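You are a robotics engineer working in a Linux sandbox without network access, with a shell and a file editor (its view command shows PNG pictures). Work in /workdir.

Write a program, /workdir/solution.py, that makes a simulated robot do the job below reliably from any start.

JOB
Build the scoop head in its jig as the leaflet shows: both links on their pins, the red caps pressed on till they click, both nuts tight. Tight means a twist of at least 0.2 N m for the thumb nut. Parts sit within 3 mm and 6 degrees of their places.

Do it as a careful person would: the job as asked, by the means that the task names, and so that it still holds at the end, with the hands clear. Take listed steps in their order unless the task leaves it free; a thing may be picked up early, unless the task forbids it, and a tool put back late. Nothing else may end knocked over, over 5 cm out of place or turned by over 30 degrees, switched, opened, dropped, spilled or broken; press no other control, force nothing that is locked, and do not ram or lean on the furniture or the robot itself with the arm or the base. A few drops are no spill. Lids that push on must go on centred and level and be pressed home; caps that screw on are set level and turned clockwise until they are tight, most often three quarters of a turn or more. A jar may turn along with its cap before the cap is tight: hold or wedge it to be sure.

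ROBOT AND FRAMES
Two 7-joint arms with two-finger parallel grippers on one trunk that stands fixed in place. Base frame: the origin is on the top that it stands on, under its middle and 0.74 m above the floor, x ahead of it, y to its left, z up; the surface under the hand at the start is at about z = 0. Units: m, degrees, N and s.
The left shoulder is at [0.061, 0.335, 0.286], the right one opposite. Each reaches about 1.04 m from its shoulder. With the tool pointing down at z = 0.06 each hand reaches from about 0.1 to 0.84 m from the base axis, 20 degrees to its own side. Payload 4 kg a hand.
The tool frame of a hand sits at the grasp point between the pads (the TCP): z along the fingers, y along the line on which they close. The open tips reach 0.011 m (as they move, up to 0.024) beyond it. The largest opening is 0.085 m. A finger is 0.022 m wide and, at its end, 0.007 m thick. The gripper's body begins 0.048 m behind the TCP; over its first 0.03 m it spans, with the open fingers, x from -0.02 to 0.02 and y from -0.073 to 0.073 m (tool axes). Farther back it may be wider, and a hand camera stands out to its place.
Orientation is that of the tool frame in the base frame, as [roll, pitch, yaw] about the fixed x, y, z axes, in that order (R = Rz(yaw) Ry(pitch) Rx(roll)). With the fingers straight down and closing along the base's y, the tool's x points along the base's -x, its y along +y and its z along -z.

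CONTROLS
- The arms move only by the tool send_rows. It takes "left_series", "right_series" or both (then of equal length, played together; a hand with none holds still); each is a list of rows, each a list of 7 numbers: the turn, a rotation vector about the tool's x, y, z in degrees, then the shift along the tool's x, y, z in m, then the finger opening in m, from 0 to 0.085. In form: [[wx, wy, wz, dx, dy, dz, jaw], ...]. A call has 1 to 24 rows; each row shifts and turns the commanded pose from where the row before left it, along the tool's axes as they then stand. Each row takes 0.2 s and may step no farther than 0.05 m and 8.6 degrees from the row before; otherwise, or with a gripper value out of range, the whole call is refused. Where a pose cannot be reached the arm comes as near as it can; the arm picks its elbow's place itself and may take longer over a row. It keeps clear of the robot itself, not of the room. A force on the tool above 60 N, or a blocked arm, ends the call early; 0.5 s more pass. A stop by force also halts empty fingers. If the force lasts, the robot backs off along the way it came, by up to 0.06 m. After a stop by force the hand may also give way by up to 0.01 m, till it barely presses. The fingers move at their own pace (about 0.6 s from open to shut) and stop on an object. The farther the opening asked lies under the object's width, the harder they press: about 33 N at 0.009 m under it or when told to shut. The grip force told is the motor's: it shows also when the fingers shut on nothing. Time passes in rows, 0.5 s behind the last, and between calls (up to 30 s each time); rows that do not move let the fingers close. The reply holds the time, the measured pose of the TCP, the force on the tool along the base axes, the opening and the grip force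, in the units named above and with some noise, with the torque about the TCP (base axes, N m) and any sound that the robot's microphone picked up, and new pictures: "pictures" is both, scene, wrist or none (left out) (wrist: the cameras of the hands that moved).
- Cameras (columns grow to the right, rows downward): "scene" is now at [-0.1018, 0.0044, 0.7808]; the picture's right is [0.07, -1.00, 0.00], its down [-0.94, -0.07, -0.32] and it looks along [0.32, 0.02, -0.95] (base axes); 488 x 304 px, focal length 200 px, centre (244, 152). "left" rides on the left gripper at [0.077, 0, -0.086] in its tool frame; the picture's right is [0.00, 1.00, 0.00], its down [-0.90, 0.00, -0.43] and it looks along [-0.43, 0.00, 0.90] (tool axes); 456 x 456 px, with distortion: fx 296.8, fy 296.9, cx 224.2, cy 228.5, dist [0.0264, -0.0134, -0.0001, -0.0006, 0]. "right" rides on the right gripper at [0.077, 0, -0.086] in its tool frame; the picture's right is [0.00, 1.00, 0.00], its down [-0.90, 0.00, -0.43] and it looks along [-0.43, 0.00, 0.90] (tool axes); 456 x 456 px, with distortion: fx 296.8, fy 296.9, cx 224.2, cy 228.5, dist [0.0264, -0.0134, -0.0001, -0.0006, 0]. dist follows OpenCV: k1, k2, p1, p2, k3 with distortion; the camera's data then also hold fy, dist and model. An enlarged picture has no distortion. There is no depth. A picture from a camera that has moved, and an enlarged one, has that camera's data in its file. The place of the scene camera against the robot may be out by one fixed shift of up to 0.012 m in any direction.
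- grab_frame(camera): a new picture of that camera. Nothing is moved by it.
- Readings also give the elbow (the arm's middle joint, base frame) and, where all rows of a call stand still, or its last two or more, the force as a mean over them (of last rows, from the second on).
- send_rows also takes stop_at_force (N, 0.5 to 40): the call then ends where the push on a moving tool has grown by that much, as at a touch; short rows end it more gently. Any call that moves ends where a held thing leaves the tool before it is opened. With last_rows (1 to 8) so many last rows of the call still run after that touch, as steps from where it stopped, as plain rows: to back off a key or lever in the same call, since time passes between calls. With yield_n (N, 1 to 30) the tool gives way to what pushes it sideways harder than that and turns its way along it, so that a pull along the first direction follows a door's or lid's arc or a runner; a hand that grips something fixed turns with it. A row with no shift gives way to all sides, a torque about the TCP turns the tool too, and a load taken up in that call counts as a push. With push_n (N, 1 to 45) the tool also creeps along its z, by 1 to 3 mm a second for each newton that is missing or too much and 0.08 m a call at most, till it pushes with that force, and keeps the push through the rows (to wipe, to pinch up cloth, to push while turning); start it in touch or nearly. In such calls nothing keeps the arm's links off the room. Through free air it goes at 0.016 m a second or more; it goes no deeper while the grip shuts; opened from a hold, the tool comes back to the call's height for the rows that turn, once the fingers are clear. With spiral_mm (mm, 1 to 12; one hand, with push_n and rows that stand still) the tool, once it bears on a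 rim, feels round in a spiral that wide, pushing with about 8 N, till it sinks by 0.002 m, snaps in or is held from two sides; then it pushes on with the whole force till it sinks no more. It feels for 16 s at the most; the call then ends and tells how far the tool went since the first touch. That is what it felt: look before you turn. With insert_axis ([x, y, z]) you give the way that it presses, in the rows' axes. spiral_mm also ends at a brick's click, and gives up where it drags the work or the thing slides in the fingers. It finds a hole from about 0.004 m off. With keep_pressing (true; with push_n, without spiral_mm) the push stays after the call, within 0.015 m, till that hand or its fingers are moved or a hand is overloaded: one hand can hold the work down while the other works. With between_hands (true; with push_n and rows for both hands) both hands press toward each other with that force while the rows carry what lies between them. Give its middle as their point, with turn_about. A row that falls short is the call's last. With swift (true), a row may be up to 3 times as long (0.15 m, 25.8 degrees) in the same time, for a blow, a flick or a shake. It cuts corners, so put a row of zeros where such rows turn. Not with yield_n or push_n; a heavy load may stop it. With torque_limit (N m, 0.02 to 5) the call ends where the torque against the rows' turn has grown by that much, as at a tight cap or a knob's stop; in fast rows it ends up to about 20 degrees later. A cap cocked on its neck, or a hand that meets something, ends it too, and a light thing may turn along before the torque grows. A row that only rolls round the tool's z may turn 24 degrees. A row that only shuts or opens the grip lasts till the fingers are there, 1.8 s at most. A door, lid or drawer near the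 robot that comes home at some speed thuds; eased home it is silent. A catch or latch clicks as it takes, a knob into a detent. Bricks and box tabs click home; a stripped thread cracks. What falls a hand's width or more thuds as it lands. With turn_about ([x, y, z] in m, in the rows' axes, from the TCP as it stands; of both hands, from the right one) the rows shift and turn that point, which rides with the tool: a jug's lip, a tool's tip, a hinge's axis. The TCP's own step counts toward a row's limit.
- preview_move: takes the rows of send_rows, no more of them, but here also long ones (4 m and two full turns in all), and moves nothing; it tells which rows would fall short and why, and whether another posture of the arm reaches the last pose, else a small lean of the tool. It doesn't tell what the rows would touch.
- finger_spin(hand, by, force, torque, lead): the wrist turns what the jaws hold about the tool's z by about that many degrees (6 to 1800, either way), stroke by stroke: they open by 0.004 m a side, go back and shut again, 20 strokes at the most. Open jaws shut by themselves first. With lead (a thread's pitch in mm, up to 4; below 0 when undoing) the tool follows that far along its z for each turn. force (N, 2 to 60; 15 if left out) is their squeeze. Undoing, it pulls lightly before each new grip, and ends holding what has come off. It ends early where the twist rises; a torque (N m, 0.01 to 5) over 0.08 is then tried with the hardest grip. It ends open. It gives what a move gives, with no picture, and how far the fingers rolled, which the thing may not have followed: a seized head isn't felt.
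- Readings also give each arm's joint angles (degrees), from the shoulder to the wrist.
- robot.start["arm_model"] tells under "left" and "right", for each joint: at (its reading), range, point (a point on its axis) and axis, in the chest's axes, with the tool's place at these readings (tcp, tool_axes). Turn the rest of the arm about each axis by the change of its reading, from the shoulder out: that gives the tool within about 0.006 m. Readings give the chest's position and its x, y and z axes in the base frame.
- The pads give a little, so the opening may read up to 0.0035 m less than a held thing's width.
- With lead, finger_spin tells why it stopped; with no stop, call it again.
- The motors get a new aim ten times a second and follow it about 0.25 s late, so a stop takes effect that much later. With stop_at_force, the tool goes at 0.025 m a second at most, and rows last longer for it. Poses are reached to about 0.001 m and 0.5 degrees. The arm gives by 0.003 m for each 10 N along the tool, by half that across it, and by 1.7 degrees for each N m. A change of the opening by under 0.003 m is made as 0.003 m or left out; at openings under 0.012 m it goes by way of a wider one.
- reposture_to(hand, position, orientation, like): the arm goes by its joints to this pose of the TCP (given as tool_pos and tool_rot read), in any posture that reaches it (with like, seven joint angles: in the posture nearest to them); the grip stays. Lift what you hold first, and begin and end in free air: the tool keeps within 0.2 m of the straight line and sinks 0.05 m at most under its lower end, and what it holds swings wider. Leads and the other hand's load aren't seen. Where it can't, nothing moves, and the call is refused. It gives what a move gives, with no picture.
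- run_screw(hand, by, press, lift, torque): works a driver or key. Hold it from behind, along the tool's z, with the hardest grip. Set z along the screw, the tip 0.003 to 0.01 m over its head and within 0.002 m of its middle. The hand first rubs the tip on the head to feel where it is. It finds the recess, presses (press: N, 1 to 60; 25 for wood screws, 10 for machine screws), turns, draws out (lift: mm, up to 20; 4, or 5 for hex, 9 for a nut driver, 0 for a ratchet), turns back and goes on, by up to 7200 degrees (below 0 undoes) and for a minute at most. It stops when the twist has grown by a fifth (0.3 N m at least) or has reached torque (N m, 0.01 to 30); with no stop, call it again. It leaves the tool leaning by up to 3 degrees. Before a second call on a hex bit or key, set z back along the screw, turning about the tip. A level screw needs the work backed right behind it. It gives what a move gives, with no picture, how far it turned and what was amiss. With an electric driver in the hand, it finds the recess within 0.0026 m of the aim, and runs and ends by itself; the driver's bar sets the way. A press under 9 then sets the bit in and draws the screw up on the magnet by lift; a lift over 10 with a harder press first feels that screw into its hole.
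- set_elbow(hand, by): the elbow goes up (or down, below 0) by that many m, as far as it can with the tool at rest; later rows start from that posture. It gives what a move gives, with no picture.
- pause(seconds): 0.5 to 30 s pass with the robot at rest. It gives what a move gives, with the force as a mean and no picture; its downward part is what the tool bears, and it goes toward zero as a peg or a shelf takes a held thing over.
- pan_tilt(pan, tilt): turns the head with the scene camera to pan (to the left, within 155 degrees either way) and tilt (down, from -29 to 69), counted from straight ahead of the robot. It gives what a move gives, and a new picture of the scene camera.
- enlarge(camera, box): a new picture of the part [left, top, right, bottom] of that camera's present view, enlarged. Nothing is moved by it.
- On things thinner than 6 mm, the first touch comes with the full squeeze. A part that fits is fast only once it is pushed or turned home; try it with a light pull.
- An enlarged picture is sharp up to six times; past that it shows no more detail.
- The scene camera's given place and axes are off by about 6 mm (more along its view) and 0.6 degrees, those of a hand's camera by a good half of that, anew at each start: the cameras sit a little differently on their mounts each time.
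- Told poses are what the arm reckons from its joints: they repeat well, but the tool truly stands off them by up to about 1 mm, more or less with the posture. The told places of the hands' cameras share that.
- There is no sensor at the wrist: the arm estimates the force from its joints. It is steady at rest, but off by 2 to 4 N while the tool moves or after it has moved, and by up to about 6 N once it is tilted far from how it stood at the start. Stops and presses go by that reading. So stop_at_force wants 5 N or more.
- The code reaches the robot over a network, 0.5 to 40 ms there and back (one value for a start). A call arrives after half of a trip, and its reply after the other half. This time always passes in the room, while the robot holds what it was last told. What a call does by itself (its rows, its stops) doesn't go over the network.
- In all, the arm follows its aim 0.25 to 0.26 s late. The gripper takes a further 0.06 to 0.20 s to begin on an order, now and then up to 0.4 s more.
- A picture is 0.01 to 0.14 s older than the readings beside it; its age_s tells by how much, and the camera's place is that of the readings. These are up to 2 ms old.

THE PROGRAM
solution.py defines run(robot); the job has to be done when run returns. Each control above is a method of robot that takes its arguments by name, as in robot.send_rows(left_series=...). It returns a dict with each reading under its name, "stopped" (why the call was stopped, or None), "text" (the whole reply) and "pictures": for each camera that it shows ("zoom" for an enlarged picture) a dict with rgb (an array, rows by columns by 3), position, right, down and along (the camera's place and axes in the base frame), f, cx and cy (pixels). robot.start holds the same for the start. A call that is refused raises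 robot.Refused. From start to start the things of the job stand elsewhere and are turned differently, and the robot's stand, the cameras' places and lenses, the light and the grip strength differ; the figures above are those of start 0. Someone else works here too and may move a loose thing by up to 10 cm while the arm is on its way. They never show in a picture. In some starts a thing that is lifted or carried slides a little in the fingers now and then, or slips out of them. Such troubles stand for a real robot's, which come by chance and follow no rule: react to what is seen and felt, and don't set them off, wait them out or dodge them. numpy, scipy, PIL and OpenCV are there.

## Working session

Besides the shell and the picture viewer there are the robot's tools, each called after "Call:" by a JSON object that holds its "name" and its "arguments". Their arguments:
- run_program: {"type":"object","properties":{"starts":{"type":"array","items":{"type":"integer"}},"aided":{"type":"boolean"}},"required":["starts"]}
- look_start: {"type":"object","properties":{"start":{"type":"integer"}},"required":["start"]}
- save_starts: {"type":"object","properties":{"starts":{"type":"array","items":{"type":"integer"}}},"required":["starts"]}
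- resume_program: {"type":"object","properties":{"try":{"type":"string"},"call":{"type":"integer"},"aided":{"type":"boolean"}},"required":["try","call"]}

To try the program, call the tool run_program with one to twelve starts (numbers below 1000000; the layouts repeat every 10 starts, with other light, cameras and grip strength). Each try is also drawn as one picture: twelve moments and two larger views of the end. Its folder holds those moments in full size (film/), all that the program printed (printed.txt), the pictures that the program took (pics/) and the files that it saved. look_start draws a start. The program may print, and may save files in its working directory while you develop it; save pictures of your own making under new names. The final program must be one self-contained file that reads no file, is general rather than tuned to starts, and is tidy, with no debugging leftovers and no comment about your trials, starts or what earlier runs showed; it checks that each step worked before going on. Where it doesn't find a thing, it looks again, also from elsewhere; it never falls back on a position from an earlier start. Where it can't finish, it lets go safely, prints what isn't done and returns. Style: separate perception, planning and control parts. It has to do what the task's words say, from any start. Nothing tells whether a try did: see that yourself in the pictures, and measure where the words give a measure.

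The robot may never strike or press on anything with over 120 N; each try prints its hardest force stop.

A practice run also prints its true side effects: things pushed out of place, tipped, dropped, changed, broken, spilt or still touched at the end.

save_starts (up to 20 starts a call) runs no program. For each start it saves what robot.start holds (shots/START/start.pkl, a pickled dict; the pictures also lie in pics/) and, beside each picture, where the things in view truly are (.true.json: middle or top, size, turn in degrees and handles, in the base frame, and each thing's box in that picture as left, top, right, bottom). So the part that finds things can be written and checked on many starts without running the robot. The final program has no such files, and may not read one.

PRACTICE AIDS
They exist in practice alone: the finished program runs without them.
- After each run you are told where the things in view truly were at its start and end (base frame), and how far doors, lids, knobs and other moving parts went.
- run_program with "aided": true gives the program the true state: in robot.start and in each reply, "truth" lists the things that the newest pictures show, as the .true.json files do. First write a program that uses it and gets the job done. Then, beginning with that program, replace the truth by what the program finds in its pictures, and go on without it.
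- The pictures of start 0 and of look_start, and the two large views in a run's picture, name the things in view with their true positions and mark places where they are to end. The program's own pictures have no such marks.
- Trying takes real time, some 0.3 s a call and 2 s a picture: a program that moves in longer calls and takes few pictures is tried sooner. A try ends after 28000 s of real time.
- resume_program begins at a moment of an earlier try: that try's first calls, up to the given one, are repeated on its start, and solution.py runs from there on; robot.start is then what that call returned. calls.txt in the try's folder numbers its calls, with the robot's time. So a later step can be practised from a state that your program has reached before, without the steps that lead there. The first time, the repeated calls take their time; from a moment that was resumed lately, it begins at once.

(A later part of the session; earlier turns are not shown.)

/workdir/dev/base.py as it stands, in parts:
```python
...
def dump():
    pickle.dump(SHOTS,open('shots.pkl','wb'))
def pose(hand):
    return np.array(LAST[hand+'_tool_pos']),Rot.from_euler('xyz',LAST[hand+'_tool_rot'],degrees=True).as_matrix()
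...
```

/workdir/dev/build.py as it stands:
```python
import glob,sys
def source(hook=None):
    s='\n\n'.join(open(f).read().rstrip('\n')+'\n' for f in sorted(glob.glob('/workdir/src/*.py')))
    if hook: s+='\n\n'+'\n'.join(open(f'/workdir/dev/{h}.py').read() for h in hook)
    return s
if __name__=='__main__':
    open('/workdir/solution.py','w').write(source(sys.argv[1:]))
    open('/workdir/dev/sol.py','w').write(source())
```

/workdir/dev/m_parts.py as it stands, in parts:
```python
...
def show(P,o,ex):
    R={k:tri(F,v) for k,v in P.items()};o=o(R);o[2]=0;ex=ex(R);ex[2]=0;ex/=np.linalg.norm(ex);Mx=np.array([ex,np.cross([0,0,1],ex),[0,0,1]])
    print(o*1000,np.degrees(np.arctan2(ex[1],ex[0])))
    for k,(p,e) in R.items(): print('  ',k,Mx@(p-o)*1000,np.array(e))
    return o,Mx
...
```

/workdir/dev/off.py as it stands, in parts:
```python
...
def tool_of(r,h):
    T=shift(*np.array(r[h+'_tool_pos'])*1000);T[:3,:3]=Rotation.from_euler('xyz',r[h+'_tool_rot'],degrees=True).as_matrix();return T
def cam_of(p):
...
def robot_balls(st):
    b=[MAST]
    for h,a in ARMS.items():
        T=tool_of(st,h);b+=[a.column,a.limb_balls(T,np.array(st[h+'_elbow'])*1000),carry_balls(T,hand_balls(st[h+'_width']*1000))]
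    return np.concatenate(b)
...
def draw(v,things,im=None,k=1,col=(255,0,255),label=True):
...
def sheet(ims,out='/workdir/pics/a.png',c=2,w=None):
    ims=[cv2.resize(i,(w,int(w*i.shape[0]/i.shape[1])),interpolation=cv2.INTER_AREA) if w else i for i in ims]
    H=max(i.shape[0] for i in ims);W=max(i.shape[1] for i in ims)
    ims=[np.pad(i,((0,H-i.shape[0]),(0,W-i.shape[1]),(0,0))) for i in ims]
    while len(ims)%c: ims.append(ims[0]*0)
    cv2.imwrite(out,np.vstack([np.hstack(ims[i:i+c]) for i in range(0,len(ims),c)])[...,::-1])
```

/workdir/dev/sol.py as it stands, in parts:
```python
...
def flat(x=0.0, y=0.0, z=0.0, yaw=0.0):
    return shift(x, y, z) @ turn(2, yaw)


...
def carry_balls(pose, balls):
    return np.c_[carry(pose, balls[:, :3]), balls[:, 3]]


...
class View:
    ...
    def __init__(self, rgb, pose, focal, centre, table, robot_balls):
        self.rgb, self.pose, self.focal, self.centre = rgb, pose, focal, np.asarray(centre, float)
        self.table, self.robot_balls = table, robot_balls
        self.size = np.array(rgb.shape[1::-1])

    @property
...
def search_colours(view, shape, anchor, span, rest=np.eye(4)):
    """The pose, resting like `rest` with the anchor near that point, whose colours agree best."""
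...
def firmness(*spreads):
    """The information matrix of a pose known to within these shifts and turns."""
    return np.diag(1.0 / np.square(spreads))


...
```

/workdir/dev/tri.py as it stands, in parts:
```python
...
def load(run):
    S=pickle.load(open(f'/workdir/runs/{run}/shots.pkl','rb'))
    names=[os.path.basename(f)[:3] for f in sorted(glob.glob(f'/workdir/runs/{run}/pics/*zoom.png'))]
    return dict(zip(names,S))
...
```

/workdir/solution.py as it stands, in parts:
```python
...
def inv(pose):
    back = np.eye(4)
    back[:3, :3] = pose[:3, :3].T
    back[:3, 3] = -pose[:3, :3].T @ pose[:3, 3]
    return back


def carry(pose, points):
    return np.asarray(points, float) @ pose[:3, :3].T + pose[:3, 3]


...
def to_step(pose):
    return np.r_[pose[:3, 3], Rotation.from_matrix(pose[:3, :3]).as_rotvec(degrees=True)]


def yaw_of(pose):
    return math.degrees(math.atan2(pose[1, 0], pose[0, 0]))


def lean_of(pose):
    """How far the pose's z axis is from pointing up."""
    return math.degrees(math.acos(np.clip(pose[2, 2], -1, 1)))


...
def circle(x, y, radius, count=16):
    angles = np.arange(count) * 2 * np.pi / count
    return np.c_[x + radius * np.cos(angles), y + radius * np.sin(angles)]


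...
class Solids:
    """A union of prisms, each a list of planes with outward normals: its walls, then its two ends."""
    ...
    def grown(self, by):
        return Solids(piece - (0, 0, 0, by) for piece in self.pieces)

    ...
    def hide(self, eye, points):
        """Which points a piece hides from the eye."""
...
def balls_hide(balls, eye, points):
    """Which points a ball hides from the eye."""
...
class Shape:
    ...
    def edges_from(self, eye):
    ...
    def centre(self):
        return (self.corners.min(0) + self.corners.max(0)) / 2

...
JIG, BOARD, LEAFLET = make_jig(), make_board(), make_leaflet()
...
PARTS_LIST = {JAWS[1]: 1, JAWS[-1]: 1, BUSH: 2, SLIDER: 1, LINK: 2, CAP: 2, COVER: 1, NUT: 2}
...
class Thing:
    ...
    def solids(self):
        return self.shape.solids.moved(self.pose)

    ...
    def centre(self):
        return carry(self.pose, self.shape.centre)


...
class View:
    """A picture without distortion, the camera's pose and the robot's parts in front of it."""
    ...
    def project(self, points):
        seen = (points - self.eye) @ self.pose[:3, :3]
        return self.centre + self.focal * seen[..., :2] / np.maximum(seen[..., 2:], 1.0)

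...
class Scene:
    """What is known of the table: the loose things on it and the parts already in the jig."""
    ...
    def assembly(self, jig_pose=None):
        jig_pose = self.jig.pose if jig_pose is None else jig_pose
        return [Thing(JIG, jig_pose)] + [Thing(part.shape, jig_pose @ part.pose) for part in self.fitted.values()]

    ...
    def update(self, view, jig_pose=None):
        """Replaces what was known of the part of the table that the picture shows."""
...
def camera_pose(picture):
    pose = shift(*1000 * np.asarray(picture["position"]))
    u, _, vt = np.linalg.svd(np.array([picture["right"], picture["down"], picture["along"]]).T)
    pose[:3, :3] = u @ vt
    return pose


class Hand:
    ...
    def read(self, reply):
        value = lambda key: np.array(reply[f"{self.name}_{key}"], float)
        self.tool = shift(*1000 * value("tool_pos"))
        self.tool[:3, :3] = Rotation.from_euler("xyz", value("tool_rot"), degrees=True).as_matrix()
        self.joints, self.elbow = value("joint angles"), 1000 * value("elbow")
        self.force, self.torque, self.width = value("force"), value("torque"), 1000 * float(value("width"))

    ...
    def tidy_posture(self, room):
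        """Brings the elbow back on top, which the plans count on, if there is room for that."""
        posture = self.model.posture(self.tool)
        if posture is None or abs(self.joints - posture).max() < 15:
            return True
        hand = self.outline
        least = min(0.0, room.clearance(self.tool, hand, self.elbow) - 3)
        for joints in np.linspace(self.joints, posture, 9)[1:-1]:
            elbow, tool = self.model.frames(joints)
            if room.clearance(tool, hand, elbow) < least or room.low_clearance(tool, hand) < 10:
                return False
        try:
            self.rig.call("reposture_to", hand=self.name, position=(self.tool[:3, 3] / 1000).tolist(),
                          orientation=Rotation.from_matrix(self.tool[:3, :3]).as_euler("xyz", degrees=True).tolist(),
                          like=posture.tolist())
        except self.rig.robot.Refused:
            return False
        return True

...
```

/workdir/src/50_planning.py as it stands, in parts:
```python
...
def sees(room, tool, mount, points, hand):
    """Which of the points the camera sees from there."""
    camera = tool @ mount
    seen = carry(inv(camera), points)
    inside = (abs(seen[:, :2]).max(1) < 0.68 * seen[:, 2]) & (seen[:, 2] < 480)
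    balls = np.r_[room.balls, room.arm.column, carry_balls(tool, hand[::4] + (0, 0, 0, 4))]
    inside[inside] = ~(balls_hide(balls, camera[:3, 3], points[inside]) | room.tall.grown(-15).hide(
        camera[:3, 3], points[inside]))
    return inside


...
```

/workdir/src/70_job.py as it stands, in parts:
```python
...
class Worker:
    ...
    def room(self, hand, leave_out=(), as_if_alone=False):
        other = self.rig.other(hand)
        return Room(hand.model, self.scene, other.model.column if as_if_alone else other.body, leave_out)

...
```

```bash
cd /workdir; cat > dev/hook.py <<'E'
# ---------------- dev hook ----------------
import pickle, os, time, traceback, json, io, functools
np.set_printoptions(precision=2,suppress=True,linewidth=220,legacy='1.25')
CFG=json.load(open('/workdir/dev/cfg.json'))
_G=globals(); _T0=time.time(); _LOG=open('log.txt','w'); _N=[0]; _LAST={}; _SHOTS=[]
def log(*a): print(f'[{_N[0]} {time.time()-_T0:.0f}s t={_LAST.get("time",0):.0f}]',*a,file=_LOG,flush=True)
class Proxy:
    def __init__(s,r): s.__dict__['r']=r
    def __getattr__(s,n):
        f=getattr(s.r,n)
        if n in('start','Refused'): return f
        def g(**k):
            _N[0]+=1
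            try: r=f(**k)
            except Exception as e:
                log('  REFUSED',n,e); raise
            if 'time' in r: _LAST.update(r)
            if n not in('enlarge',):
                h='left' if 'left_series' in k or k.get('hand')=='left' else 'right'
                o={a:b for a,b in k.items() if a not in('left_series','right_series','hand','position','orientation','like')}
                rows=k.get(h+'_series')
                extra=[l for l in r['text'].split('\n') if l.strip() and not l.startswith(('time','left_','right_','chest','head pan'))]
                log('  .',n,h[0],len(rows) if rows else '',o or '',np.array(r[h+'_tool_pos'])*1000,np.array(r[h+'_tool_rot']),'w',round(r[h+'_width']*1000,1),'F',np.array(r[h+'_force']),'|',' '.join(extra)[:400])
            return r
        return g
_SH={s.name:s for s in [JIG,BOARD,LEAFLET,*PARTS_LIST]}
class _P(pickle.Pickler):
    def persistent_id(s,o):
        if isinstance(o,Shape): return ('shape',o.name)
        if isinstance(o,Proxy): return ('robot','')
        if isinstance(o,type) and _G.get(o.__name__) is o and o.__module__==Job.__module__: return ('cls',o.__name__)
def _load(path,robot):
    class U(pickle.Unpickler):
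        def persistent_load(s,p): return _SH[p[1]] if p[0]=='shape' else robot if p[0]=='robot' else _G[p[1]]
    return U(open(path,'rb')).load()
def save(name,obj): 
    os.makedirs('st',exist_ok=True); _P(open(f'st/{_N[0]:04d}_{name.replace(" ","_")}.pkl','wb')).dump(obj)
def desc(p): return f'({p[0,3]:.1f},{p[1,3]:.1f},{p[2,3]:.1f} yaw {yaw_of(p):.1f} lean {lean_of(p):.1f})'
def overlay(v,things,name):
    k=1.5 if len(v.rgb)<600 else 1
    im=cv2.resize(v.rgb,None,fx=k,fy=k,interpolation=cv2.INTER_CUBIC);im=(255*(im/255.)**.7).astype(np.uint8)
    for t in things:
        eye=carry(inv(t.pose),v.eye);e=t.shape.edges_from(eye);e=e[~t.shape.solids.grown(-.15).hide(eye,e[:,:3])]
        P=carry(t.pose,e[:,:3]);P=P[~balls_hide(v.robot_balls,v.eye,P)]
        for u in v.project(P):
            if abs(u).max()<4000: cv2.circle(im,(int(((u[0]+.5)*k-.5)*16),int(((u[1]+.5)*k-.5)*16)),16,(255,0,255),-1,cv2.LINE_AA,4)
    os.makedirs('ov',exist_ok=True); cv2.imwrite(f'ov/{v.n:04d}_{name.replace(" ","_")}.png',im[...,::-1])
_vinit=View.__init__
def _vi(s,*a):
    _vinit(s,*a); s.n=_N[0]
    if CFG.get('views',1): save('view',dict(s.__dict__))
View.__init__=_vi
_fit=fit_edges; _QUIET=[0]
def fit_edges(views,shape,guess,prior,reach,others=Solids()):
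    f=_fit(views,shape,guess,prior,reach,others)
    if not _QUIET[0]:
        log('    fit',shape.name,[v.n for v in views],desc(f.pose),'d',to_step(inv(guess)@f.pose),'sup',round(f.support,2))
        for v in views[-1:]: overlay(v,[Thing(shape,f.pose)],shape.name)
        if CFG.get('views',1): save('fit_'+shape.name,([v.n for v in views],shape,guess,prior,reach,others.pieces,f.pose))
    return f
_upd=Scene.update
def _u(s,v):
    _QUIET[0]+=1; t=time.time(); _upd(s,v); _QUIET[0]-=1
    log('  update',round(time.time()-t,1),'s','; '.join(f'{t.shape.name} {t.centre[0]:.0f},{t.centre[1]:.0f},{t.pose[2,3]:.0f}' for t in s.loose)); overlay(v,s.loose+s.assembly(),'scene')
Scene.update=_u
def trace(cls,name,show=lambda r:''):
    f=getattr(cls,name)
    @functools.wraps(f)
    def g(s,*a,**k):
        t=time.time(); log(name,*[getattr(x,'name',None) or (desc(x) if isinstance(x,np.ndarray) and x.shape==(4,4) else '') for x in a])
        try: r=f(s,*a,**k)
        except (Trouble,GiveUp) as e:
            if not getattr(e,'logged',0): log('  !!',type(e).__name__,e); e.logged=1
            raise
        x=show(r)
        if x: log(f'  {name} ->',x,f'{time.time()-t:.1f}s')
        return r
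    setattr(cls,name,g)
def dplan(r):
    h,p=r; return f'{h.name} {p.part.shape.name} at {desc(p.part.pose)} grasp {desc(p.grasp)} open {p.opening} merit {p.merit:.0f} direct {p.direct} goal {desc(p.goal)}'
for n in CFG.get('trace',[]):
    if hasattr(Job,n): trace(Job,n,dplan if n=='choose' else lambda r:'')
_cal=calibrate
def calibrate(m,j,s):
    r=_cal(m,j,s); log('  calib',to_step(inv(m)@r[0]),desc(r[1]),[to_step(inv(r[1])@t@r[0]@inv(t@m)@f.pose) for t,f in s]); return r
_do=Job.do
class Halt(BaseException): pass
def _d(s,step):
    save('job_'+step.name,s); log('=== STEP',step.name)
    if step.name==CFG.get('stop'): raise Halt
    return _do(s,step)
Job.do=_d
def run(robot):
    robot=Proxy(robot)
    try:
        if CFG.get('resume'):
            _N[0]=int(os.path.basename(CFG['resume'])[:4]); job=_load(CFG['resume'],robot)
        else: job=Job(robot)
        if CFG.get('exec'): exec(open(CFG['exec']).read(),{**_G,'job':job,'robot':robot})
        else: job.run()
    except Halt: print('halt')
    except Exception:
        log(traceback.format_exc()); print(traceback.format_exc()[-500:])
    print('calls',_N[0],'real',round(time.time()-_T0),'sim',_LAST.get('time'))
E
cat > dev/cfg.py <<'E'
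import json,sys,subprocess
c=dict(trace='calibrate search look_at_part look_at_load choose pick put_down aim insert make_way go'.split())
for a in sys.argv[1:]:
    k,v=a.split('=');c[k]=int(v) if v.isdigit() else v
json.dump(c,open('/workdir/dev/cfg.json','w'))
subprocess.run(['python3','/workdir/dev/build.py','hook'])
E
python3 dev/cfg.py "stop=front bush"; python3 -m pyflakes solution.py 2>/dev/null | head; python3 -c "import ast;ast.parse(open('solution.py').read())"; head -20 runs/012_start0/calls.txt
```

```text
1 0.8 s set_elbow
2 2.7 s send_rows
3 4.0 s set_elbow
4 7.1 s send_rows
5 8.0 s set_elbow
6 11.2 s send_rows
7 12.1 s set_elbow
8 32.1 s reposture_to
9 33.2 s pause
10 33.2 s enlarge
11 35.5 s reposture_to
12 36.5 s pause
13 36.5 s enlarge
```

Call:
{"name": "run_program", "arguments": {"starts": [0]}}

```text
start 0: the program ran to its end; ended at 36 s after 34 calls; force stops 0; side effects: none; picture: runs/013_start0/film.png
truly, at the start (base frame, m): scoop jaw middle [0.278, 0.311, 0.029], turned -98.0 degrees; scoop jaw middle [0.003, -0.108, 0.029], turned -117.0 degrees; link middle [0.212, -0.262, 0.019], turned -94.0 degrees; slider middle [0.367, 0.056, 0.009], turned -160.0 degrees; cover plate middle [0.258, -0.123, 0.004], turned -117.0 degrees; pin cap middle [0.336, 0.169, 0.007], turned -156.0 degrees; thumb nut middle [0.394, 0.396, 0.009], turned -18.0 degrees; pin cap middle [0.236, -0.092, 0.015], turned 13.0 degrees; thumb nut middle [0.413, -0.381, 0.009], turned -111.0 degrees; scoop leaflet middle [0.559, 0.092, 0.133], turned -94.0 degrees; parts board middle [0.181, 0.483, 0.009], turned -70.0 degrees; insulating tape middle [0.622, 0.545, 0.01], turned -90.0 degrees
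truly, at the end (base frame, m): scoop jaw middle [0.278, 0.311, 0.029], turned -98.0 degrees; scoop jaw middle [0.003, -0.108, 0.029], turned -117.0 degrees; link middle [0.212, -0.262, 0.019], turned -94.0 degrees; slider middle [0.367, 0.056, 0.009], turned -160.0 degrees; cover plate middle [0.258, -0.123, 0.004], turned -117.0 degrees; pin cap middle [0.336, 0.169, 0.007], turned -156.0 degrees; thumb nut middle [0.394, 0.396, 0.009], turned -18.0 degrees; pin cap middle [0.236, -0.092, 0.015], turned 13.0 degrees; thumb nut middle [0.413, -0.381, 0.009], turned -111.0 degrees; parts board middle [0.269, -0.265, 0.009], turned -94.0 degrees; scoop leaflet middle [0.559, 0.092, 0.133], turned -94.0 degrees
on.py", line 1832, in do
    hand, plan = self.fetch(step.shape, step.seat(scene.fitted))
                 ~~~~~~~~~~^^^^^^^^^^^^^^^^^^^^^^^^^^^^^^^^^^^^^
  File "solution.py", line 1792, in fetch
    self.calibrate(hand)
    ~~~~~~~~~~~~~~^^^^^^
  File "solution.py", line 1921, in g
    try: r=f(s,*a,**k)
           ~^^^^^^^^^^
  File "solution.py", line 1678, in calibrate
    raise Trouble(f"the {hand.name} camera did not find the jig")
<run_path>.Trouble: the left camera did not find the jig

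calls 34 real 42 sim 36.3
```

```bash
cd /workdir/runs/013_start0; ls . ov; cut -c1-330 log.txt | head -60
```

```text
.:
calls.txt
film
film.png
log.txt
ov
pics
printed.txt
solution.py
st

ov:
0016_leaflet.png
0016_scene.png
0025_jig.png
0028_jig.png
0032_jig.png
0034_jig.png
[16 7s t=0]     fit leaflet [16] (554.9,82.3,-9.7 yaw -94.2 lean 2.3) d [ 4.73  6.02 -9.68 -2.33 -0.18  1.83] sup 1.0
[16 7s t=0]   update 0.6 s board 264,-274,-4; cover 252,-132,-1; slider 360,45,-1; right jaw 271,297,-1; left jaw -0,-118,-1; link 206,-269,14; cap 328,158,-0; cap 229,-101,8; nut 383,381,-0; bush 181,-244,8; nut 404,-386,-0; bush 193,348,-0
[16 8s t=0] search 
[16 8s t=0] === STEP left jaw
[16 8s t=0] search 
[16 8s t=0] choose  (0.0,14.0,21.3 yaw 1.2 lean 0.0) 
[16 8s t=0]   choose -> left left jaw at (40.6,-128.1,-1.3 yaw 153.5 lean 0.1) grasp (43.3,-129.6,50.1 yaw 153.5 lean 179.9) open 30.0 merit 46 direct True goal (234.7,63.7,18.5 yaw -89.1 lean 0.8) 0.0s
[16 8s t=0] calibrate left
[16 8s t=0] go left (251.4,93.3,195.9 yaw 180.0 lean 180.0)
[17 11s t=5]   . reposture_to l   [397.9 498.7 333.9] [179.9   0.  180. ] w 85.1 F [ 1.3  1.1 -0.7] | 
[18 14s t=8]   . send_rows l 12  [366.5 482.5 334.1] [180.   -0.3  82.9] w 85.1 F [ 0.8 -0.1 -0.8] | left joints allow a turn about the tool's z of: [230.0, -120.0]
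[19 15s t=11]   . send_rows l 12  [334.6 467.  334.3] [179.7  -0.1 -13.4] w 85.1 F [ 1.4  2.3 -0.5] | left joints allow a turn about the tool's z of: [130.0, -210.0]
[20 18s t=14]   . send_rows l 11  [306.  452.3 333.7] [ 179.9    0.3 -102.9] w 85.1 F [-0.2  1.8  0.9] | left joints allow a turn about the tool's z of: [40.0, -310.0]
[21 19s t=17]   . send_rows l 10  [235.5 115.2 334.3] [-179.9    0.  -179.6] w 85.1 F [ 1.9  0.9 -0.5] | left joints allow a turn about the tool's z of: [40.0, -300.0]
[22 22s t=20]   . reposture_to l   [235.9 115.5 334.2] [-179.9    0.  -179.4] w 85.1 F [ 1.4  0.9 -0.3] | 
[23 23s t=20]   . send_rows l 1  [250.9  92.6 333.5] [-180.    -0.1 -179.9] w 85.1 F [-0.3  1.4  0. ] | left joints allow a turn about the tool's z of: [40.0, -300.0]
[24 24s t=22]   . send_rows l 4  [251.2  93.8 196.2] [180.   -0.1 179.5] w 85.1 F [ 1.1  0.4 -0.8] | left joints allow a turn about the tool's z of: [50.0, -310.0]
[25 25s t=22]     fit jig [25] (227.2,80.4,0.0 yaw -90.4 lean 0.0) d [0. 0. 0. 0. 0. 0.] sup 0.0
[25 25s t=22] go left (285.0,204.0,146.0 yaw -120.0 lean 145.0)
[26 28s t=24]   . send_rows l 9  [285.5 203.8 147. ] [-179.6  -34.9 -120. ] w 85.1 F [ 1.6  0.7 -1.8] | left joints allow a turn about the tool's z of: [20.0, -300.0]
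[27 29s t=26]   . reposture_to l   [285.5 204.3 147.3] [-179.6  -34.8 -120.1] w 85.1 F [ 1.9  0.2 -1.8] | 
[28 30s t=26]     fit jig [28] (223.9,77.1,0.0 yaw -90.4 lean 0.0) d [0. 0. 0. 0. 0. 0.] sup 0.0
[28 30s t=26] go left (190.2,94.2,195.9 yaw 0.0 lean 180.0)
[29 31s t=28]   . send_rows l 9  [233.1 147.  172.6] [164.    2.1 -56.3] w 85.1 F [ 0.2  1.  -0.4] | left joints allow a turn about the tool's z of: [130.0, -290.0]
[30 35s t=31]   . reposture_to l   [232.9 147.  172.1] [164.    2.3 -56.3] w 85.1 F [ 0.6  1.8 -0.9] | 
[31 38s t=34]   . send_rows l 8  [190.6  94.  196.8] [179.9  -0.3   0. ] w 85.1 F [ 1.1  1.6 -0.5] | left joints allow a turn about the tool's z of: [230.0, -110.0]
[32 39s t=34]     fit jig [32] (227.2,72.1,0.0 yaw -90.4 lean 0.0) d [0. 0. 0. 0. 0. 0.] sup 0.0
[32 39s t=34] go left (156.6,-16.5,146.0 yaw 60.0 lean 145.0)
[33 41s t=36]   . send_rows l 10  [156.1 -16.  145.8] [-179.7  -35.1   59.9] w 85.1 F [0.8 2.6 0.6] | left joints allow a turn about the tool's z of: [250.0, -30.0]
[34 42s t=36]     fit jig [34] (230.6,70.4,0.0 yaw -90.4 lean 0.0) d [0. 0. 0. 0. 0. 0.] sup 0.0
[34 42s t=36]   !! Trouble the left camera did not find the jig
[34 42s t=36] Traceback (most recent call last):
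  File "solution.py", line 1950, in run
    else: job.run()
          ~~~~~~~^^
  File "solution.py", line 1844, in run
    self.do(step)
    ~~~~~~~^^^^^^
  File "solution.py", line 1941, in _d
    return _do(s,step)
  File "solution.py", line 1832, in do
    hand, plan = self.fetch(step.shape, step.seat(scene.fitted))
                 ~~~~~~~~~~^^^^^^^^^^^^^^^^^^^^^^^^^^^^^^^^^^^^^
  File "solution.py", line 1792, in fetch
    self.calibrate(hand)
    ~~~~~~~~~~~~~~^^^^^^
  File "solution.py", line 1921, in g
    try: r=f(s,*a,**k)
           ~^^^^^^^^^^
  File "solution.py", line 1678, in calibrate
    raise Trouble(f"the {hand.name} camera did not find the jig")
<run_path>.Trouble: the left camera did not find the jig
```

```bash
cd /workdir; cat > dev/ed.py <<'E'
def sub(f,a,b):
    f='/workdir/src/'+[x for x in __import__('os').listdir('/workdir/src') if x.startswith(f)][0]
    s=open(f).read(); assert s.count(a)==1,(f,a,s.count(a)); open(f,'w').write(s.replace(a,b))
def cut(f,a,b,new):
    f='/workdir/src/'+[x for x in __import__('os').listdir('/workdir/src') if x.startswith(f)][0]
    s=open(f).read(); assert s.count(a)==1,(f,a,s.count(a)); i=s.index(a); j=s.index(b,i+1) if b else len(s); open(f,'w').write(s[:i]+new+s[j:])
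E
cat >> dev/off.py <<'E'
import sol,glob,os
SH={s.name:s for s in [JIG,BOARD,LEAFLET,*PARTS_LIST]}
def load(path):
    class U(pickle.Unpickler):
        def persistent_load(s,p): return SH[p[1]] if p[0]=='shape' else None if p[0]=='robot' else getattr(sol,p[1])
    return U(open(path,'rb')).load()
def rundir(r): return sorted(glob.glob(f'/workdir/runs/{r}*'))[0]
def view(r,n):
    d=load(f'{rundir(r)}/st/{n:04d}_view.pkl');return View(d['rgb'],d['pose'],d['focal'],d['centre'],d['table'],d['robot_balls'])
def desc(p): return f'({p[0,3]:.1f},{p[1,3]:.1f},{p[2,3]:.1f} yaw {yaw_of(p):.1f} lean {lean_of(p):.1f})'
E
cd dev; python3 - <<'E'
from ed import *
sub('30','''        self.table, self.robot_balls = table, robot_balls
        self.size = np.array(rgb.shape[1::-1])
''','''        self.table, self.size = table, np.array(rgb.shape[1::-1])
        self.robot_balls = robot_balls[carry(inv(pose), robot_balls[:, :3])[:, 2] > 0]
        self.robot_balls = self.robot_balls[np.linalg.norm(self.robot_balls[:, :3] - self.eye, axis=1)
                                            > self.robot_balls[:, 3] + 1]
''')
sub('50','''    balls = np.r_[room.balls, room.arm.column, carry_balls(tool, hand[::4] + (0, 0, 0, 4))]
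''','''    balls = np.r_[room.balls, room.arm.column, carry_balls(tool, hand[hand[:, 2] > -80][::4] + (0, 0, 0, 4))]
''')
E
python3 build.py; cat > t1.py <<'E'
from off import *
ims=[]
for n in (25,28,32,34):
    v=view('013',n);g=search_colours(v,JIG,carry(flat(234,63,0,-91),JIG.anchor),40)
    f=fit_edges([v],JIG,g,firmness(8,8,8,1,1,3),8);print(desc(g),desc(f.pose),f.support)
    ims.append(draw(v,[Thing(JIG,f.pose)],k=1.5))
sheet(ims)
E
python3 t1.py
```

```text
(227.6,79.7,0.0 yaw -90.4 lean 0.0) (228.2,78.6,-2.6 yaw -90.1 lean 0.3) 0.9565341091547354
(224.3,79.7,0.0 yaw -90.4 lean 0.0) (223.5,76.7,-2.3 yaw -90.3 lean 0.5) 0.9322301934683394
(227.6,71.3,0.0 yaw -90.4 lean 0.0) (226.3,71.3,-1.6 yaw -90.1 lean 0.1) 0.9372076066729694
(227.6,73.0,0.0 yaw -90.4 lean 0.0) (230.4,73.0,-1.6 yaw -90.4 lean 0.7) 0.8889951824582946
```

View /workdir/pics/a.png

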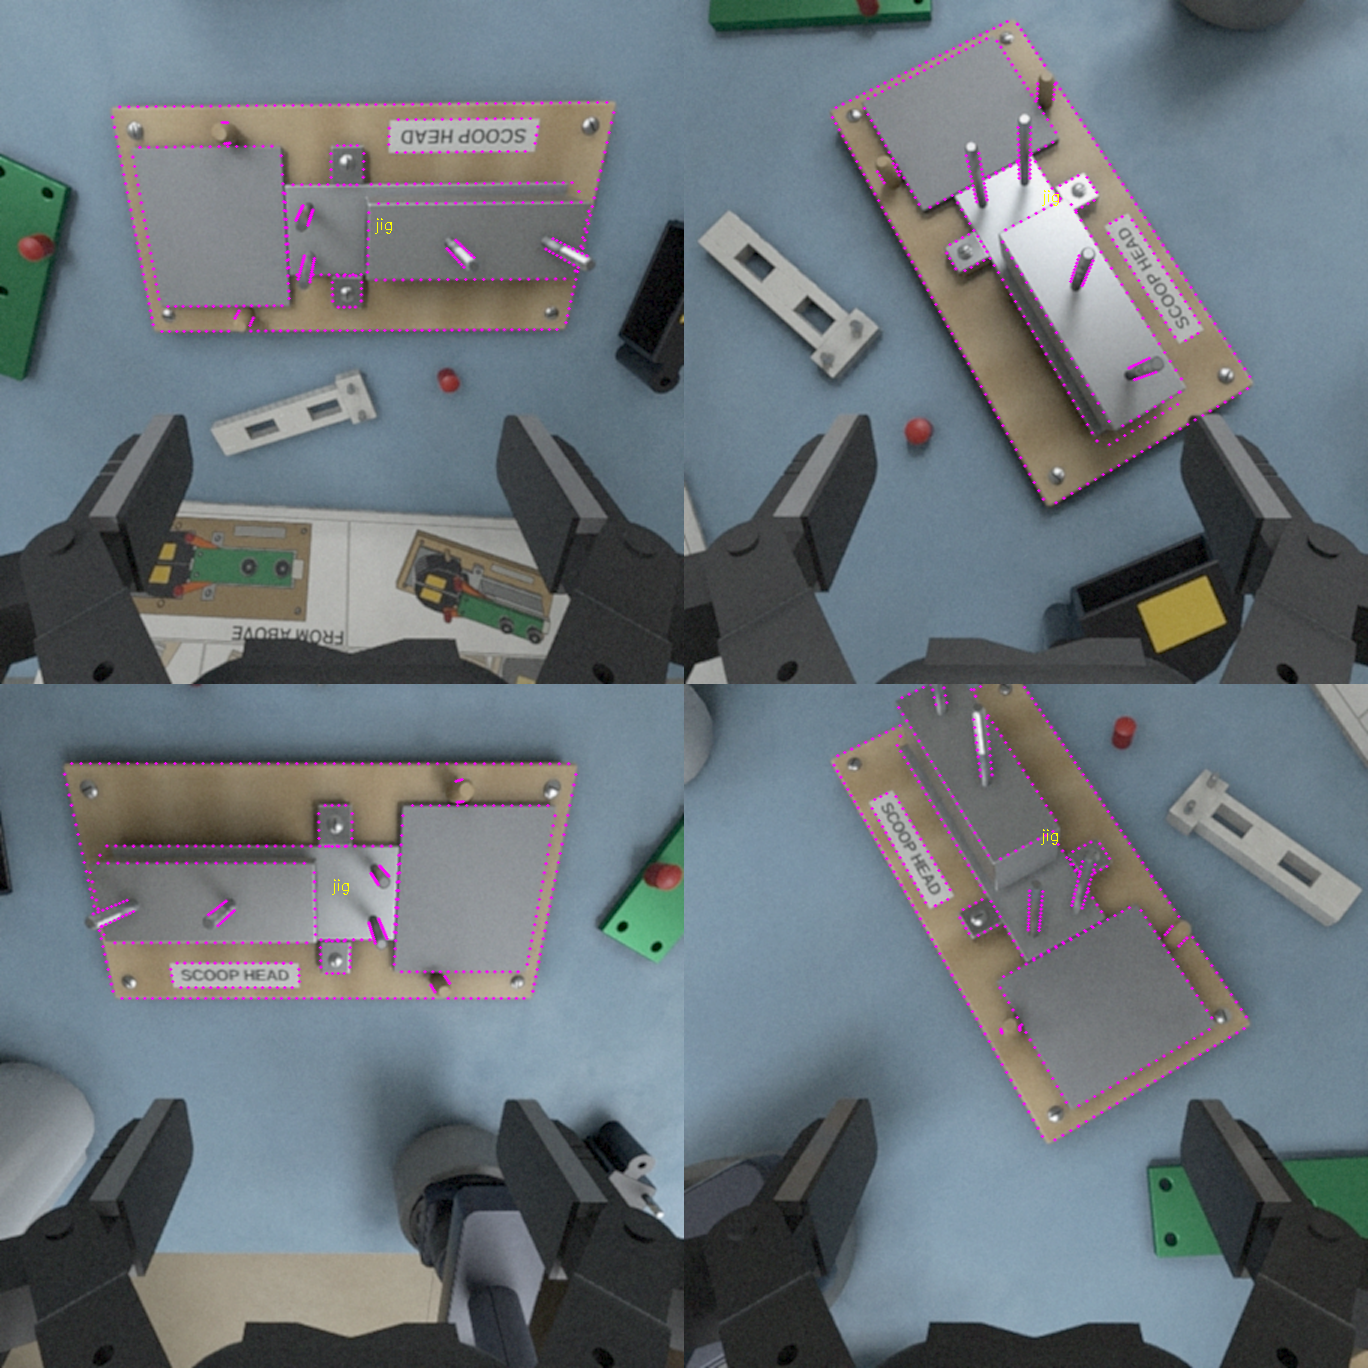

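```bash
cd /workdir; python3 dev/cfg.py "stop=slider"; cat > dev/lg.sh <<'E'
#!/bin/bash
# lg.sh RUN [from] [to] : log without joint hints
f=$(ls -d /workdir/runs/$1* | head -1)/log.txt
sed -e 's/\(left\|right\) joints allow a turn about the tool.s z of: \[[^]]*\]//; s/ \+/ /g; s/send_rows/sr/; s/stop_at_force/saf/; s/| *$//' $f | awk -v a=${2:-0} -v b=${3:-99999} '{ if (match($0,/^\[[0-9]+/)) n=substr($0,2,RLENGTH-1)+0; if (n>=a && n<=b) print }' | cut -c1-${W:-260}
E
chmod +x dev/lg.sh
```

```text
(no output)
```

Call:
{"name": "run_program", "arguments": {"starts": [0]}}

```text
start 0: the program ran to its end; ended at 144 s after 93 calls; force stops 0; side effects: none; picture: runs/014_start0/film.png
truly, at the start (base frame, m): scoop jaw middle [0.278, 0.311, 0.029], turned -98.0 degrees; scoop jaw middle [0.003, -0.108, 0.029], turned -117.0 degrees; link middle [0.212, -0.262, 0.019], turned -94.0 degrees; slider middle [0.367, 0.056, 0.009], turned -160.0 degrees; cover plate middle [0.258, -0.123, 0.004], turned -117.0 degrees; pin cap middle [0.336, 0.169, 0.007], turned -156.0 degrees; thumb nut middle [0.394, 0.396, 0.009], turned -18.0 degrees; pin cap middle [0.236, -0.092, 0.015], turned 13.0 degrees; thumb nut middle [0.413, -0.381, 0.009], turned -111.0 degrees; scoop leaflet middle [0.559, 0.092, 0.133], turned -94.0 degrees; parts board middle [0.181, 0.483, 0.009], turned -70.0 degrees; insulating tape middle [0.622, 0.545, 0.01], turned -90.0 degrees
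truly, at the end (base frame, m): scoop jaw middle [0.36, 0.325, 0.029], turned -96.0 degrees; bush middle [0.201, 0.362, 0.01], turned 47.0 degrees; link middle [0.127, 0.463, 0.019], turned -70.0 degrees; scoop jaw middle [0.251, 0.033, 0.051], turned 1.0 degrees; link middle [0.212, -0.262, 0.019], turned -94.0 degrees; slider middle [0.367, 0.056, 0.009], turned -160.0 degrees; cover plate middle [0.258, -0.123, 0.004], turned -117.0 degrees; pin cap middle [0.336, 0.169, 0.007], turned -156.0 degrees; thumb nut middle [0.394, 0.396, 0.009], turned -18.0 degrees; parts board middle [0.181, 0.483, 0.009], turned -70.0 degrees; scoop leaflet middle [0.559, 0.092, 0.133], turned -94.0 degrees; insulating tape middle [0.622, 0.545, 0.01], turned -90.0 degrees
,step)
  File "solution.py", line 1834, in do
    hand, plan = self.fetch(step.shape, step.seat(scene.fitted))
                 ~~~~~~~~~~^^^^^^^^^^^^^^^^^^^^^^^^^^^^^^^^^^^^^
  File "solution.py", line 1800, in fetch
    self.pick(hand, plan, view)
    ~~~~~~~~~^^^^^^^^^^^^^^^^^^
  File "solution.py", line 1923, in g
    try: r=f(s,*a,**k)
           ~^^^^^^^^^^
  File "solution.py", line 1764, in pick
    raise Trouble(f"the {shape.name} has moved")
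<run_path>.Trouble: the right jaw has moved

calls 93 real 168 sim 143.7
```

```bash
cd /workdir; dev/lg.sh 014 25 | grep -v '^ *File\|\^\^'; ls runs/014_start0/ov
```

```text
[25 24s t=22] fit jig [25] (228.4,78.7,-2.8 yaw -90.1 lean 0.3) d [ 1.74 1.3 -2.81 0.21 0.27 0.28] sup 0.94
[25 25s t=22] go left (284.9,204.0,146.0 yaw -120.0 lean 145.0)
[26 27s t=25] . sr l 9 [285.6 203.8 145.6] [ 180. -34.9 -119.9] w 85.1 F [ 1. 0.9 -0.6] 
[27 28s t=26] . reposture_to l [285.2 203.7 145.4] [-179.9 -34.8 -120.1] w 85.1 F [ 0.9 0.3 -1.4] 
[28 28s t=26] fit jig [28] (223.2,76.6,-2.5 yaw -90.3 lean 0.5) d [ 2.02 -5.25 0.35 -0.28 0.19 -0.17] sup 0.93
[28 28s t=26] go left (190.1,94.2,195.9 yaw 0.0 lean 180.0)
[29 30s t=29] . sr l 9 [233.2 147.2 172.4] [163.9 2.3 -56.7] w 85.1 F [ 0.9 0.5 -0.1] 
[30 33s t=32] . reposture_to l [233. 147.6 172.6] [163.9 2.6 -56.6] w 85.1 F [-0.6 0.8 -1.3] 
[31 36s t=34] . sr l 8 [190. 93.8 195.9] [179.8 -0.1 0. ] w 85.1 F [ 1.9 2.1 -0.3] 
[32 38s t=36] . reposture_to l [190. 93.7 195.7] [179.8 0. -0.1] w 85.1 F [0.9 2.1 0.1] 
[33 39s t=36] fit jig [33] (226.3,71.3,-1.9 yaw -90.1 lean 0.2) d [ 5.3 3.12 0.63 -0.13 -0.51 0.19] sup 0.91
[33 39s t=36] go left (156.6,-16.5,146.0 yaw 60.0 lean 145.0)
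[34 41s t=39] . sr l 10 [156.3 -16.3 145.6] [-179.8 -35.2 60.1] w 85.1 F [1.2 3.5 2.9] 
[35 42s t=39] fit jig [35] (230.5,73.0,-1.8 yaw -90.5 lean 0.7) d [-1.71 4.27 0.15 0. -0.58 -0.37] sup 0.91
[35 42s t=39] calib [-2.9 1.32 -2.11 0.27 -0.24 0.09] (227.1,74.9,0.0 yaw -90.3 lean 0.1) [array([ 0.22, 0.19, -0.57, -0.04, 0.03, 0.03]), array([-0.07, -0.34, 0.03, 0.03, 0.04, -0.01]), array([-0.31, 0.19, 0.27, 0.1 , 0.07, 0.05]), array([ 0.29, -0.19, 0.47, 
[35 42s t=39] look_at_part left 
[35 42s t=39] go left (16.6,-123.2,160.0 yaw 153.5 lean 179.9)
[36 45s t=42] . sr l 11 [115.5 -51.2 151.5] [-156.6 -1.1 -28.9] w 85.1 F [1.3 3.4 0.7] 
[37 47s t=43] . reposture_to l [115.4 -50.7 151.5] [-156.6 -1.1 -28.8] w 85.1 F [0.2 2.6 0.9] 
[38 50s t=46] . sr l 11 [ 67.4 -88. 154.9] [-178.5 11.8 -117.8] w 85.1 F [ 1.5 3.1 -0.1] 
[39 52s t=48] . reposture_to l [ 67.7 -88.4 155.3] [-178.7 12. -117.6] w 85.1 F [0.5 1.3 0.1] 
[40 54s t=50] . sr l 11 [ 16. -122.9 159.6] [-179.8 0.1 153. ] w 85.1 F [1. 0.5 0.8] 
[41 56s t=52] . reposture_to l [ 16.2 -123.4 159.4] [-179.8 0. 153. ] w 85.1 F [ 0.9 1.1 -0.4] 
[42 57s t=52] update 0.2 s slider 359,45,-1; right jaw 271,297,-1; cap 328,158,-0; nut 383,381,-0; nut 404,-386,-0; bush 193,348,-0; left jaw 4,-109,0; board 269,-267,-1; bush 187,-237,7; link 210,-262,15; cover 257,-125,1
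[42 57s t=52] choose (0.0,14.0,21.3 yaw 1.2 lean 0.0) 
[42 57s t=52] choose -> left left jaw at (45.1,-119.6,0.1 yaw 153.0 lean 0.2) grasp (47.9,-121.1,51.5 yaw 153.0 lean 179.8) open 30.0 merit 41 direct True goal (241.1,74.8,21.3 yaw -89.1 lean 0.1) 0.0s
[42 57s t=52] pick left 
[42 57s t=52] go left (47.9,-121.1,135.7 yaw 153.0 lean 179.8)
[43 58s t=54] . sr l 1 [ 47.9 -120.2 135.6] [180. 0. 153.1] w 30.1 F [-0.1 2.5 0.2] 
[44 60s t=55] . sr l 3 [ 47.3 -121.2 92. ] [-179.9 -0.4 153.1] w 30.1 F [ 1.3 1.3 -0.7] 
[45 61s t=55] fit left jaw [42, 45] (44.6,-119.5,-0.7 yaw 153.0 lean 0.6) d [ 0.53 0.15 -0.72 -0.01 -0.37 -0.03] sup 0.91
[45 61s t=55] fit left jaw [42, 45] (44.7,-119.5,-0.3 yaw 153.0 lean 0.4) d [-1.76 -0.22 -8.32 -0.06 -0.2 -0.04] sup 0.92
[46 61s t=56] . sr l 1 [ 47.6 -121.2 91.9] [180. -0.3 153.1] w 30.1 F [ 0.3 1.2 -0.6] 
[47 63s t=58] . sr l 9 {'saf': 8} [ 47.7 -121.5 50.6] [-180. -0.4 153.1] w 30.1 F [-1.1 2. -0.2] 
[48 65s t=59] . sr l 1 [ 47.7 -121.5 50.6] [180. -0.3 153.1] w 18.0 F [-1. 1.9 -0.1] 
[49 67s t=60] . sr l 3 [ 47.8 -121.3 59.1] [180. -0.3 153.1] w 18.0 F [ 0.6 1.9 -1.7] 
[50 69s t=62] . sr l 6 [ 48.3 -121.8 163.1] [180. -0.3 153.1] w 18.0 F [0. 1.1 0.8] 
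[50 69s t=62] insert left left jaw (0.0,14.0,21.3 yaw 1.2 lean 0.0)
[50 69s t=62] aim left (0.0,14.0,21.3 yaw 1.2 lean 0.0)
[50 69s t=62] go left (241.1,78.0,163.1 yaw -89.0 lean 179.8)
[50 69s t=62] make_way right
[51 73s t=65] . sr r 11 [ 462.2 -294. 332.5] [-179.9 -0.2 92.4] w 85.1 F [-1.3 0.7 1.2] 
[52 76s t=67] . reposture_to r [ 462.2 -293.7 332.7] [-179.8 -0.1 92.5] w 85.1 F [-0.9 -0.5 0.6] 
[53 80s t=70] . sr r 11 [ 335.2 -536.9 294. ] [-179.9 0. 4.3] w 85.1 F [ 0.6 0. -0.6] 
[54 82s t=72] . reposture_to r [ 335.5 -536.7 294. ] [-180. 0.1 4.5] w 85.1 F [ 0.9 0.4 -0.4] 
[55 85s t=74] . sr r 10 [ 134.6 -609.6 259.2] [-179.9 0.2 -75.3] w 85.1 F [ 0.2 -0.2 0.8] 
[56 87s t=76] . reposture_to r [ 134.6 -609.3 259.2] [-179.9 0.2 -75.2] w 85.1 F [ 2.2 0.3 -0.4] 
[57 90s t=79] . sr l 10 [177.4 -29.1 162.8] [ 179.7 -0.2 -145.4] w 18.0 F [ 0.1 0. -1. ] 
[58 94s t=81] . sr l 9 [240.3 78.1 164.1] [179.9 0.3 -88.8] w 18.0 F [2.3 1.1 0.4] 
[59 96s t=83] . reposture_to l [240.2 78.2 164.2] [179.9 0.4 -88.9] w 18.0 F [ 1.1 2.6 -1.3] 
[59 96s t=83] look_at_load left
[60 97s t=83] fit left jaw [60] (240.8,75.3,113.0 yaw -89.6 lean 0.4) d [-0.11 0.64 -0.28 -0.17 0.08 -0.6 ] sup 0.95
[61 98s t=83] fit jig [61] (227.5,75.0,0.1 yaw -90.3 lean 0.1) d [-0.11 0.43 0.06 -0.01 -0.01 0.06] sup 0.91
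[62 100s t=85] . sr l 4 [240.4 78.1 132.1] [179.9 0.1 -88.4] w 18.0 F [1. 1.3 0.4] 
[63 108s t=90] . sr l 21 {'saf': 12} [240.9 78.3 72.9] [179.9 0.1 -88.4] w 18.0 F [0.7 2.8 1.9] | stopped in row 21 (left hand): the force on the tool changed by as much as was asked; the commanded pose now lies on the row's line, as far along as the tool got
[64 109s t=90] . sr l 1 [240.7 77.7 72.9] [-179.9 0. -88.3] w 20.9 F [0.5 1.2 0.5] 
[65 111s t=92] . sr l 5 [240.5 77.2 89.2] [-179.9 0. -88.3] w 20.9 F [0.9 2.1 0.6] 
[66 112s t=93] . sr l 3 [240.4 78. 135.9] [-179.9 0. -88.3] w 20.9 F [ 1.4 1.9 -2. ] 
[66 112s t=93] === STEP right jaw
[66 112s t=93] search 
[66 112s t=93] choose (0.0,-14.0,21.3 yaw -1.2 lean 0.0) 
[66 112s t=93] choose -> right right jaw at (309.9,282.7,-1.2 yaw 172.1 lean 0.4) grasp (313.3,282.4,50.2 yaw -7.9 lean 179.6) open 30.0 merit 44 direct True goal (213.5,75.1,21.4 yaw -91.5 lean 0.1) 0.0s
[66 112s t=93] calibrate right
[66 112s t=93] go right (198.4,105.4,200.5 yaw 0.0 lean 180.0)
[67 114s t=95] . reposture_to r [ 134.6 -609.3 259.2] [-179.9 0.2 -75.2] w 85.1 F [ 2.1 0.2 -0.4] 
[67 114s t=95] make_way left
[68 117s t=99] . sr l 10 [355.3 383.2 198.8] [-179.8 0. -6.7] w 20.9 F [0.8 1. 0.2] 
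[69 120s t=102] . reposture_to l [355.6 383.2 198.5] [-179.8 -0.1 -6.7] w 20.9 F [ 0.4 1.9 -0.2] 
[70 123s t=105] . sr l 10 [136.2 610.1 260.2] [-179.8 0.2 74.9] w 20.9 F [ 1.8 1.8 -0.7] 
[71 126s t=108] . reposture_to l [136. 610.1 260.1] [-179.8 0.2 74.9] w 20.9 F [ 1.3 2.2 -0.5] 
[72 127s t=109] . reposture_to r [ 134.6 -609.3 259.2] [-179.9 0.2 -75.2] w 85.1 F [ 2.2 0.2 -0.4] 
[73 130s t=113] . sr r 13 [ 432.9 -338.1 228.9] [179.7 0.1 -37.6] w 85.1 F [-0.5 -0.3 0.4] 
[74 134s t=116] . sr r 13 [198.4 105.3 201.6] [-179.7 -0.4 0. ] w 85.1 F [ 1.9 -0.7 -1.2] 
[75 136s t=118] . reposture_to r [198.3 105.3 201.2] [-179.8 -0.5 0. ] w 85.1 F [ 0.6 0.4 -0.6] 
[76 137s t=118] fit jig [76] (228.6,76.2,1.7 yaw -90.0 lean 0.2) d [-1.27 2. 1.69 -0.18 -0.11 2.26] sup 0.94
[76 137s t=118] go right (291.1,-5.6,151.1 yaw 120.0 lean 145.0)
[77 139s t=120] . sr r 9 [250.9 38.9 175.1] [-161.9 -4.2 63. ] w 85.1 F [-1.5 1.1 1. ] 
[78 141s t=122] . reposture_to r [251.1 39. 175.4] [-161.8 -4.1 63. ] w 85.1 F [-1.2 0.2 -1.1] 
[79 143s t=124] . sr r 8 [291.2 -5.5 151.3] [179.6 -34.7 120.3] w 85.1 F [-1.1 -0.4 -0.7] 
[80 145s t=126] . reposture_to r [291.2 -5.3 151.6] [179.5 -34.9 120.5] w 85.1 F [-1.5 -0.6 -1.6] 
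[81 146s t=126] fit jig [81] (226.3,74.9,2.2 yaw -90.1 lean 0.4) d [ 1.31 -2.21 0.5 0.5 -0.04 -0.18] sup 0.9
[81 146s t=126] go right (257.0,104.6,200.5 yaw 180.0 lean 180.0)
[82 148s t=128] . sr r 9 [257. 105.2 200.4] [-179.6 0.1 179.9] w 85.1 F [-0.9 2. 0.4] 
[83 150s t=128] fit jig [83] (225.3,74.3,0.9 yaw -90.0 lean 0.5) d [ 0.67 -1.05 -1.33 0.05 0.44 0.13] sup 0.97
[83 150s t=128] go right (253.3,119.3,200.5 yaw -150.0 lean 180.0)
[84 151s t=130] . sr r 4 [253.6 119.1 199.8] [ 179.9 -0.3 -150.1] w 85.1 F [-0.6 0.9 0.4] 
[85 152s t=130] fit jig [85] (226.1,73.6,0.7 yaw -90.0 lean 0.5) d [ 0.65 0.75 -0.17 -0.26 0.18 -0. ] sup 0.96
[85 152s t=130] calib [ 1.84 1.94 2.52 0.26 -0.18 -0.07] (227.0,75.2,-0.4 yaw -90.0 lean 0.0) [array([-0.18, 0.04, 0.32, 0.07, 0.04, 0.04]), array([ 0.1 , 0.36, 0.26, 0.04, -0.05, -0.02]), array([ 0.09, -0.13, -0.27, 0.1 , 0.06, -0.01]), array([ 0.07, -0.03, -
[85 152s t=130] look_at_part right 
[85 152s t=130] go right (255.4,302.5,166.1 yaw -7.9 lean 179.6)
[86 155s t=134] . sr r 14 [259.3 213.6 183. ] [-179.8 0.1 96.7] w 85.1 F [ 0.6 -0.1 0.4] 
[87 157s t=135] . reposture_to r [259.3 214. 183. ] [-179.9 0. 96.8] w 85.1 F [ 0.1 -1.5 0.4] 
[88 160s t=138] . sr r 13 [255.5 301.4 165.5] [179.6 0.5 -8.4] w 85.1 F [-0.3 -1.1 0.6] 
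[89 162s t=140] . reposture_to r [255.8 301.4 165.8] [179.7 0.4 -8.6] w 85.1 F [ 0. 1.7 -0.4] 
[90 163s t=140] update 0.1 s slider 359,45,-1; nut 404,-386,-0; board 269,-267,-1; bush 187,-237,7; link 210,-262,15; cover 257,-125,1; board 180,483,-1; right jaw 278,311,-0; cap 335,170,-1; nut 392,396,0; bush 203,361,-1
[90 163s t=140] choose (0.0,-14.0,21.3 yaw -1.2 lean 0.0) 
[90 163s t=140] choose -> right right jaw at (317.2,296.7,-0.2 yaw 172.2 lean 0.1) grasp (320.2,296.3,51.2 yaw -7.8 lean 179.9) open 30.0 merit 42 direct True goal (213.0,75.2,20.9 yaw -91.2 lean 0.0) 0.0s
[90 163s t=140] pick right 
[90 163s t=140] go right (320.2,296.3,135.6 yaw -7.8 lean 179.9)
[91 164s t=142] . sr r 2 [319.4 296.2 134.9] [180. 0.3 -7.7] w 30.1 F [0.2 0.8 1.1] 
[92 166s t=144] . sr r 3 [320. 297.3 91.9] [179.8 -0.1 -7.7] w 30.1 F [0.3 1.7 1.5] 
[93 167s t=144] fit right jaw [90, 93] (317.2,297.3,-0.3 yaw 172.7 lean 0.2) d [ 0.08 -0.57 -0.29 -0.01 -0.13 0.53] sup 0.5
[93 168s t=144] fit right jaw [90, 93] (319.5,297.0,6.2 yaw 172.8 lean 0.7) d [-0.34 -1.13 -1.78 0.11 0.79 0.67] sup 0.4
[93 168s t=144] !! Trouble the right jaw has moved
[93 168s t=144] Traceback (most recent call last):
 else: job.run()
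 self.do(step)
 return _do(s,step)
 hand, plan = self.fetch(step.shape, step.seat(scene.fitted))
 self.pick(hand, plan, view)
 try: r=f(s,*a,**k)
 raise Trouble(f"the {shape.name} has moved")
<run_path>.Trouble: the right jaw has moved

0016_leaflet.png
0016_scene.png
0025_jig.png
0028_jig.png
0033_jig.png
0035_jig.png
0042_scene.png
0045_left_jaw.png
0060_left_jaw.png
0061_jig.png
0076_jig.png
0081_jig.png
0083_jig.png
0085_jig.png
0090_scene.png
0093_right_jaw.png
```

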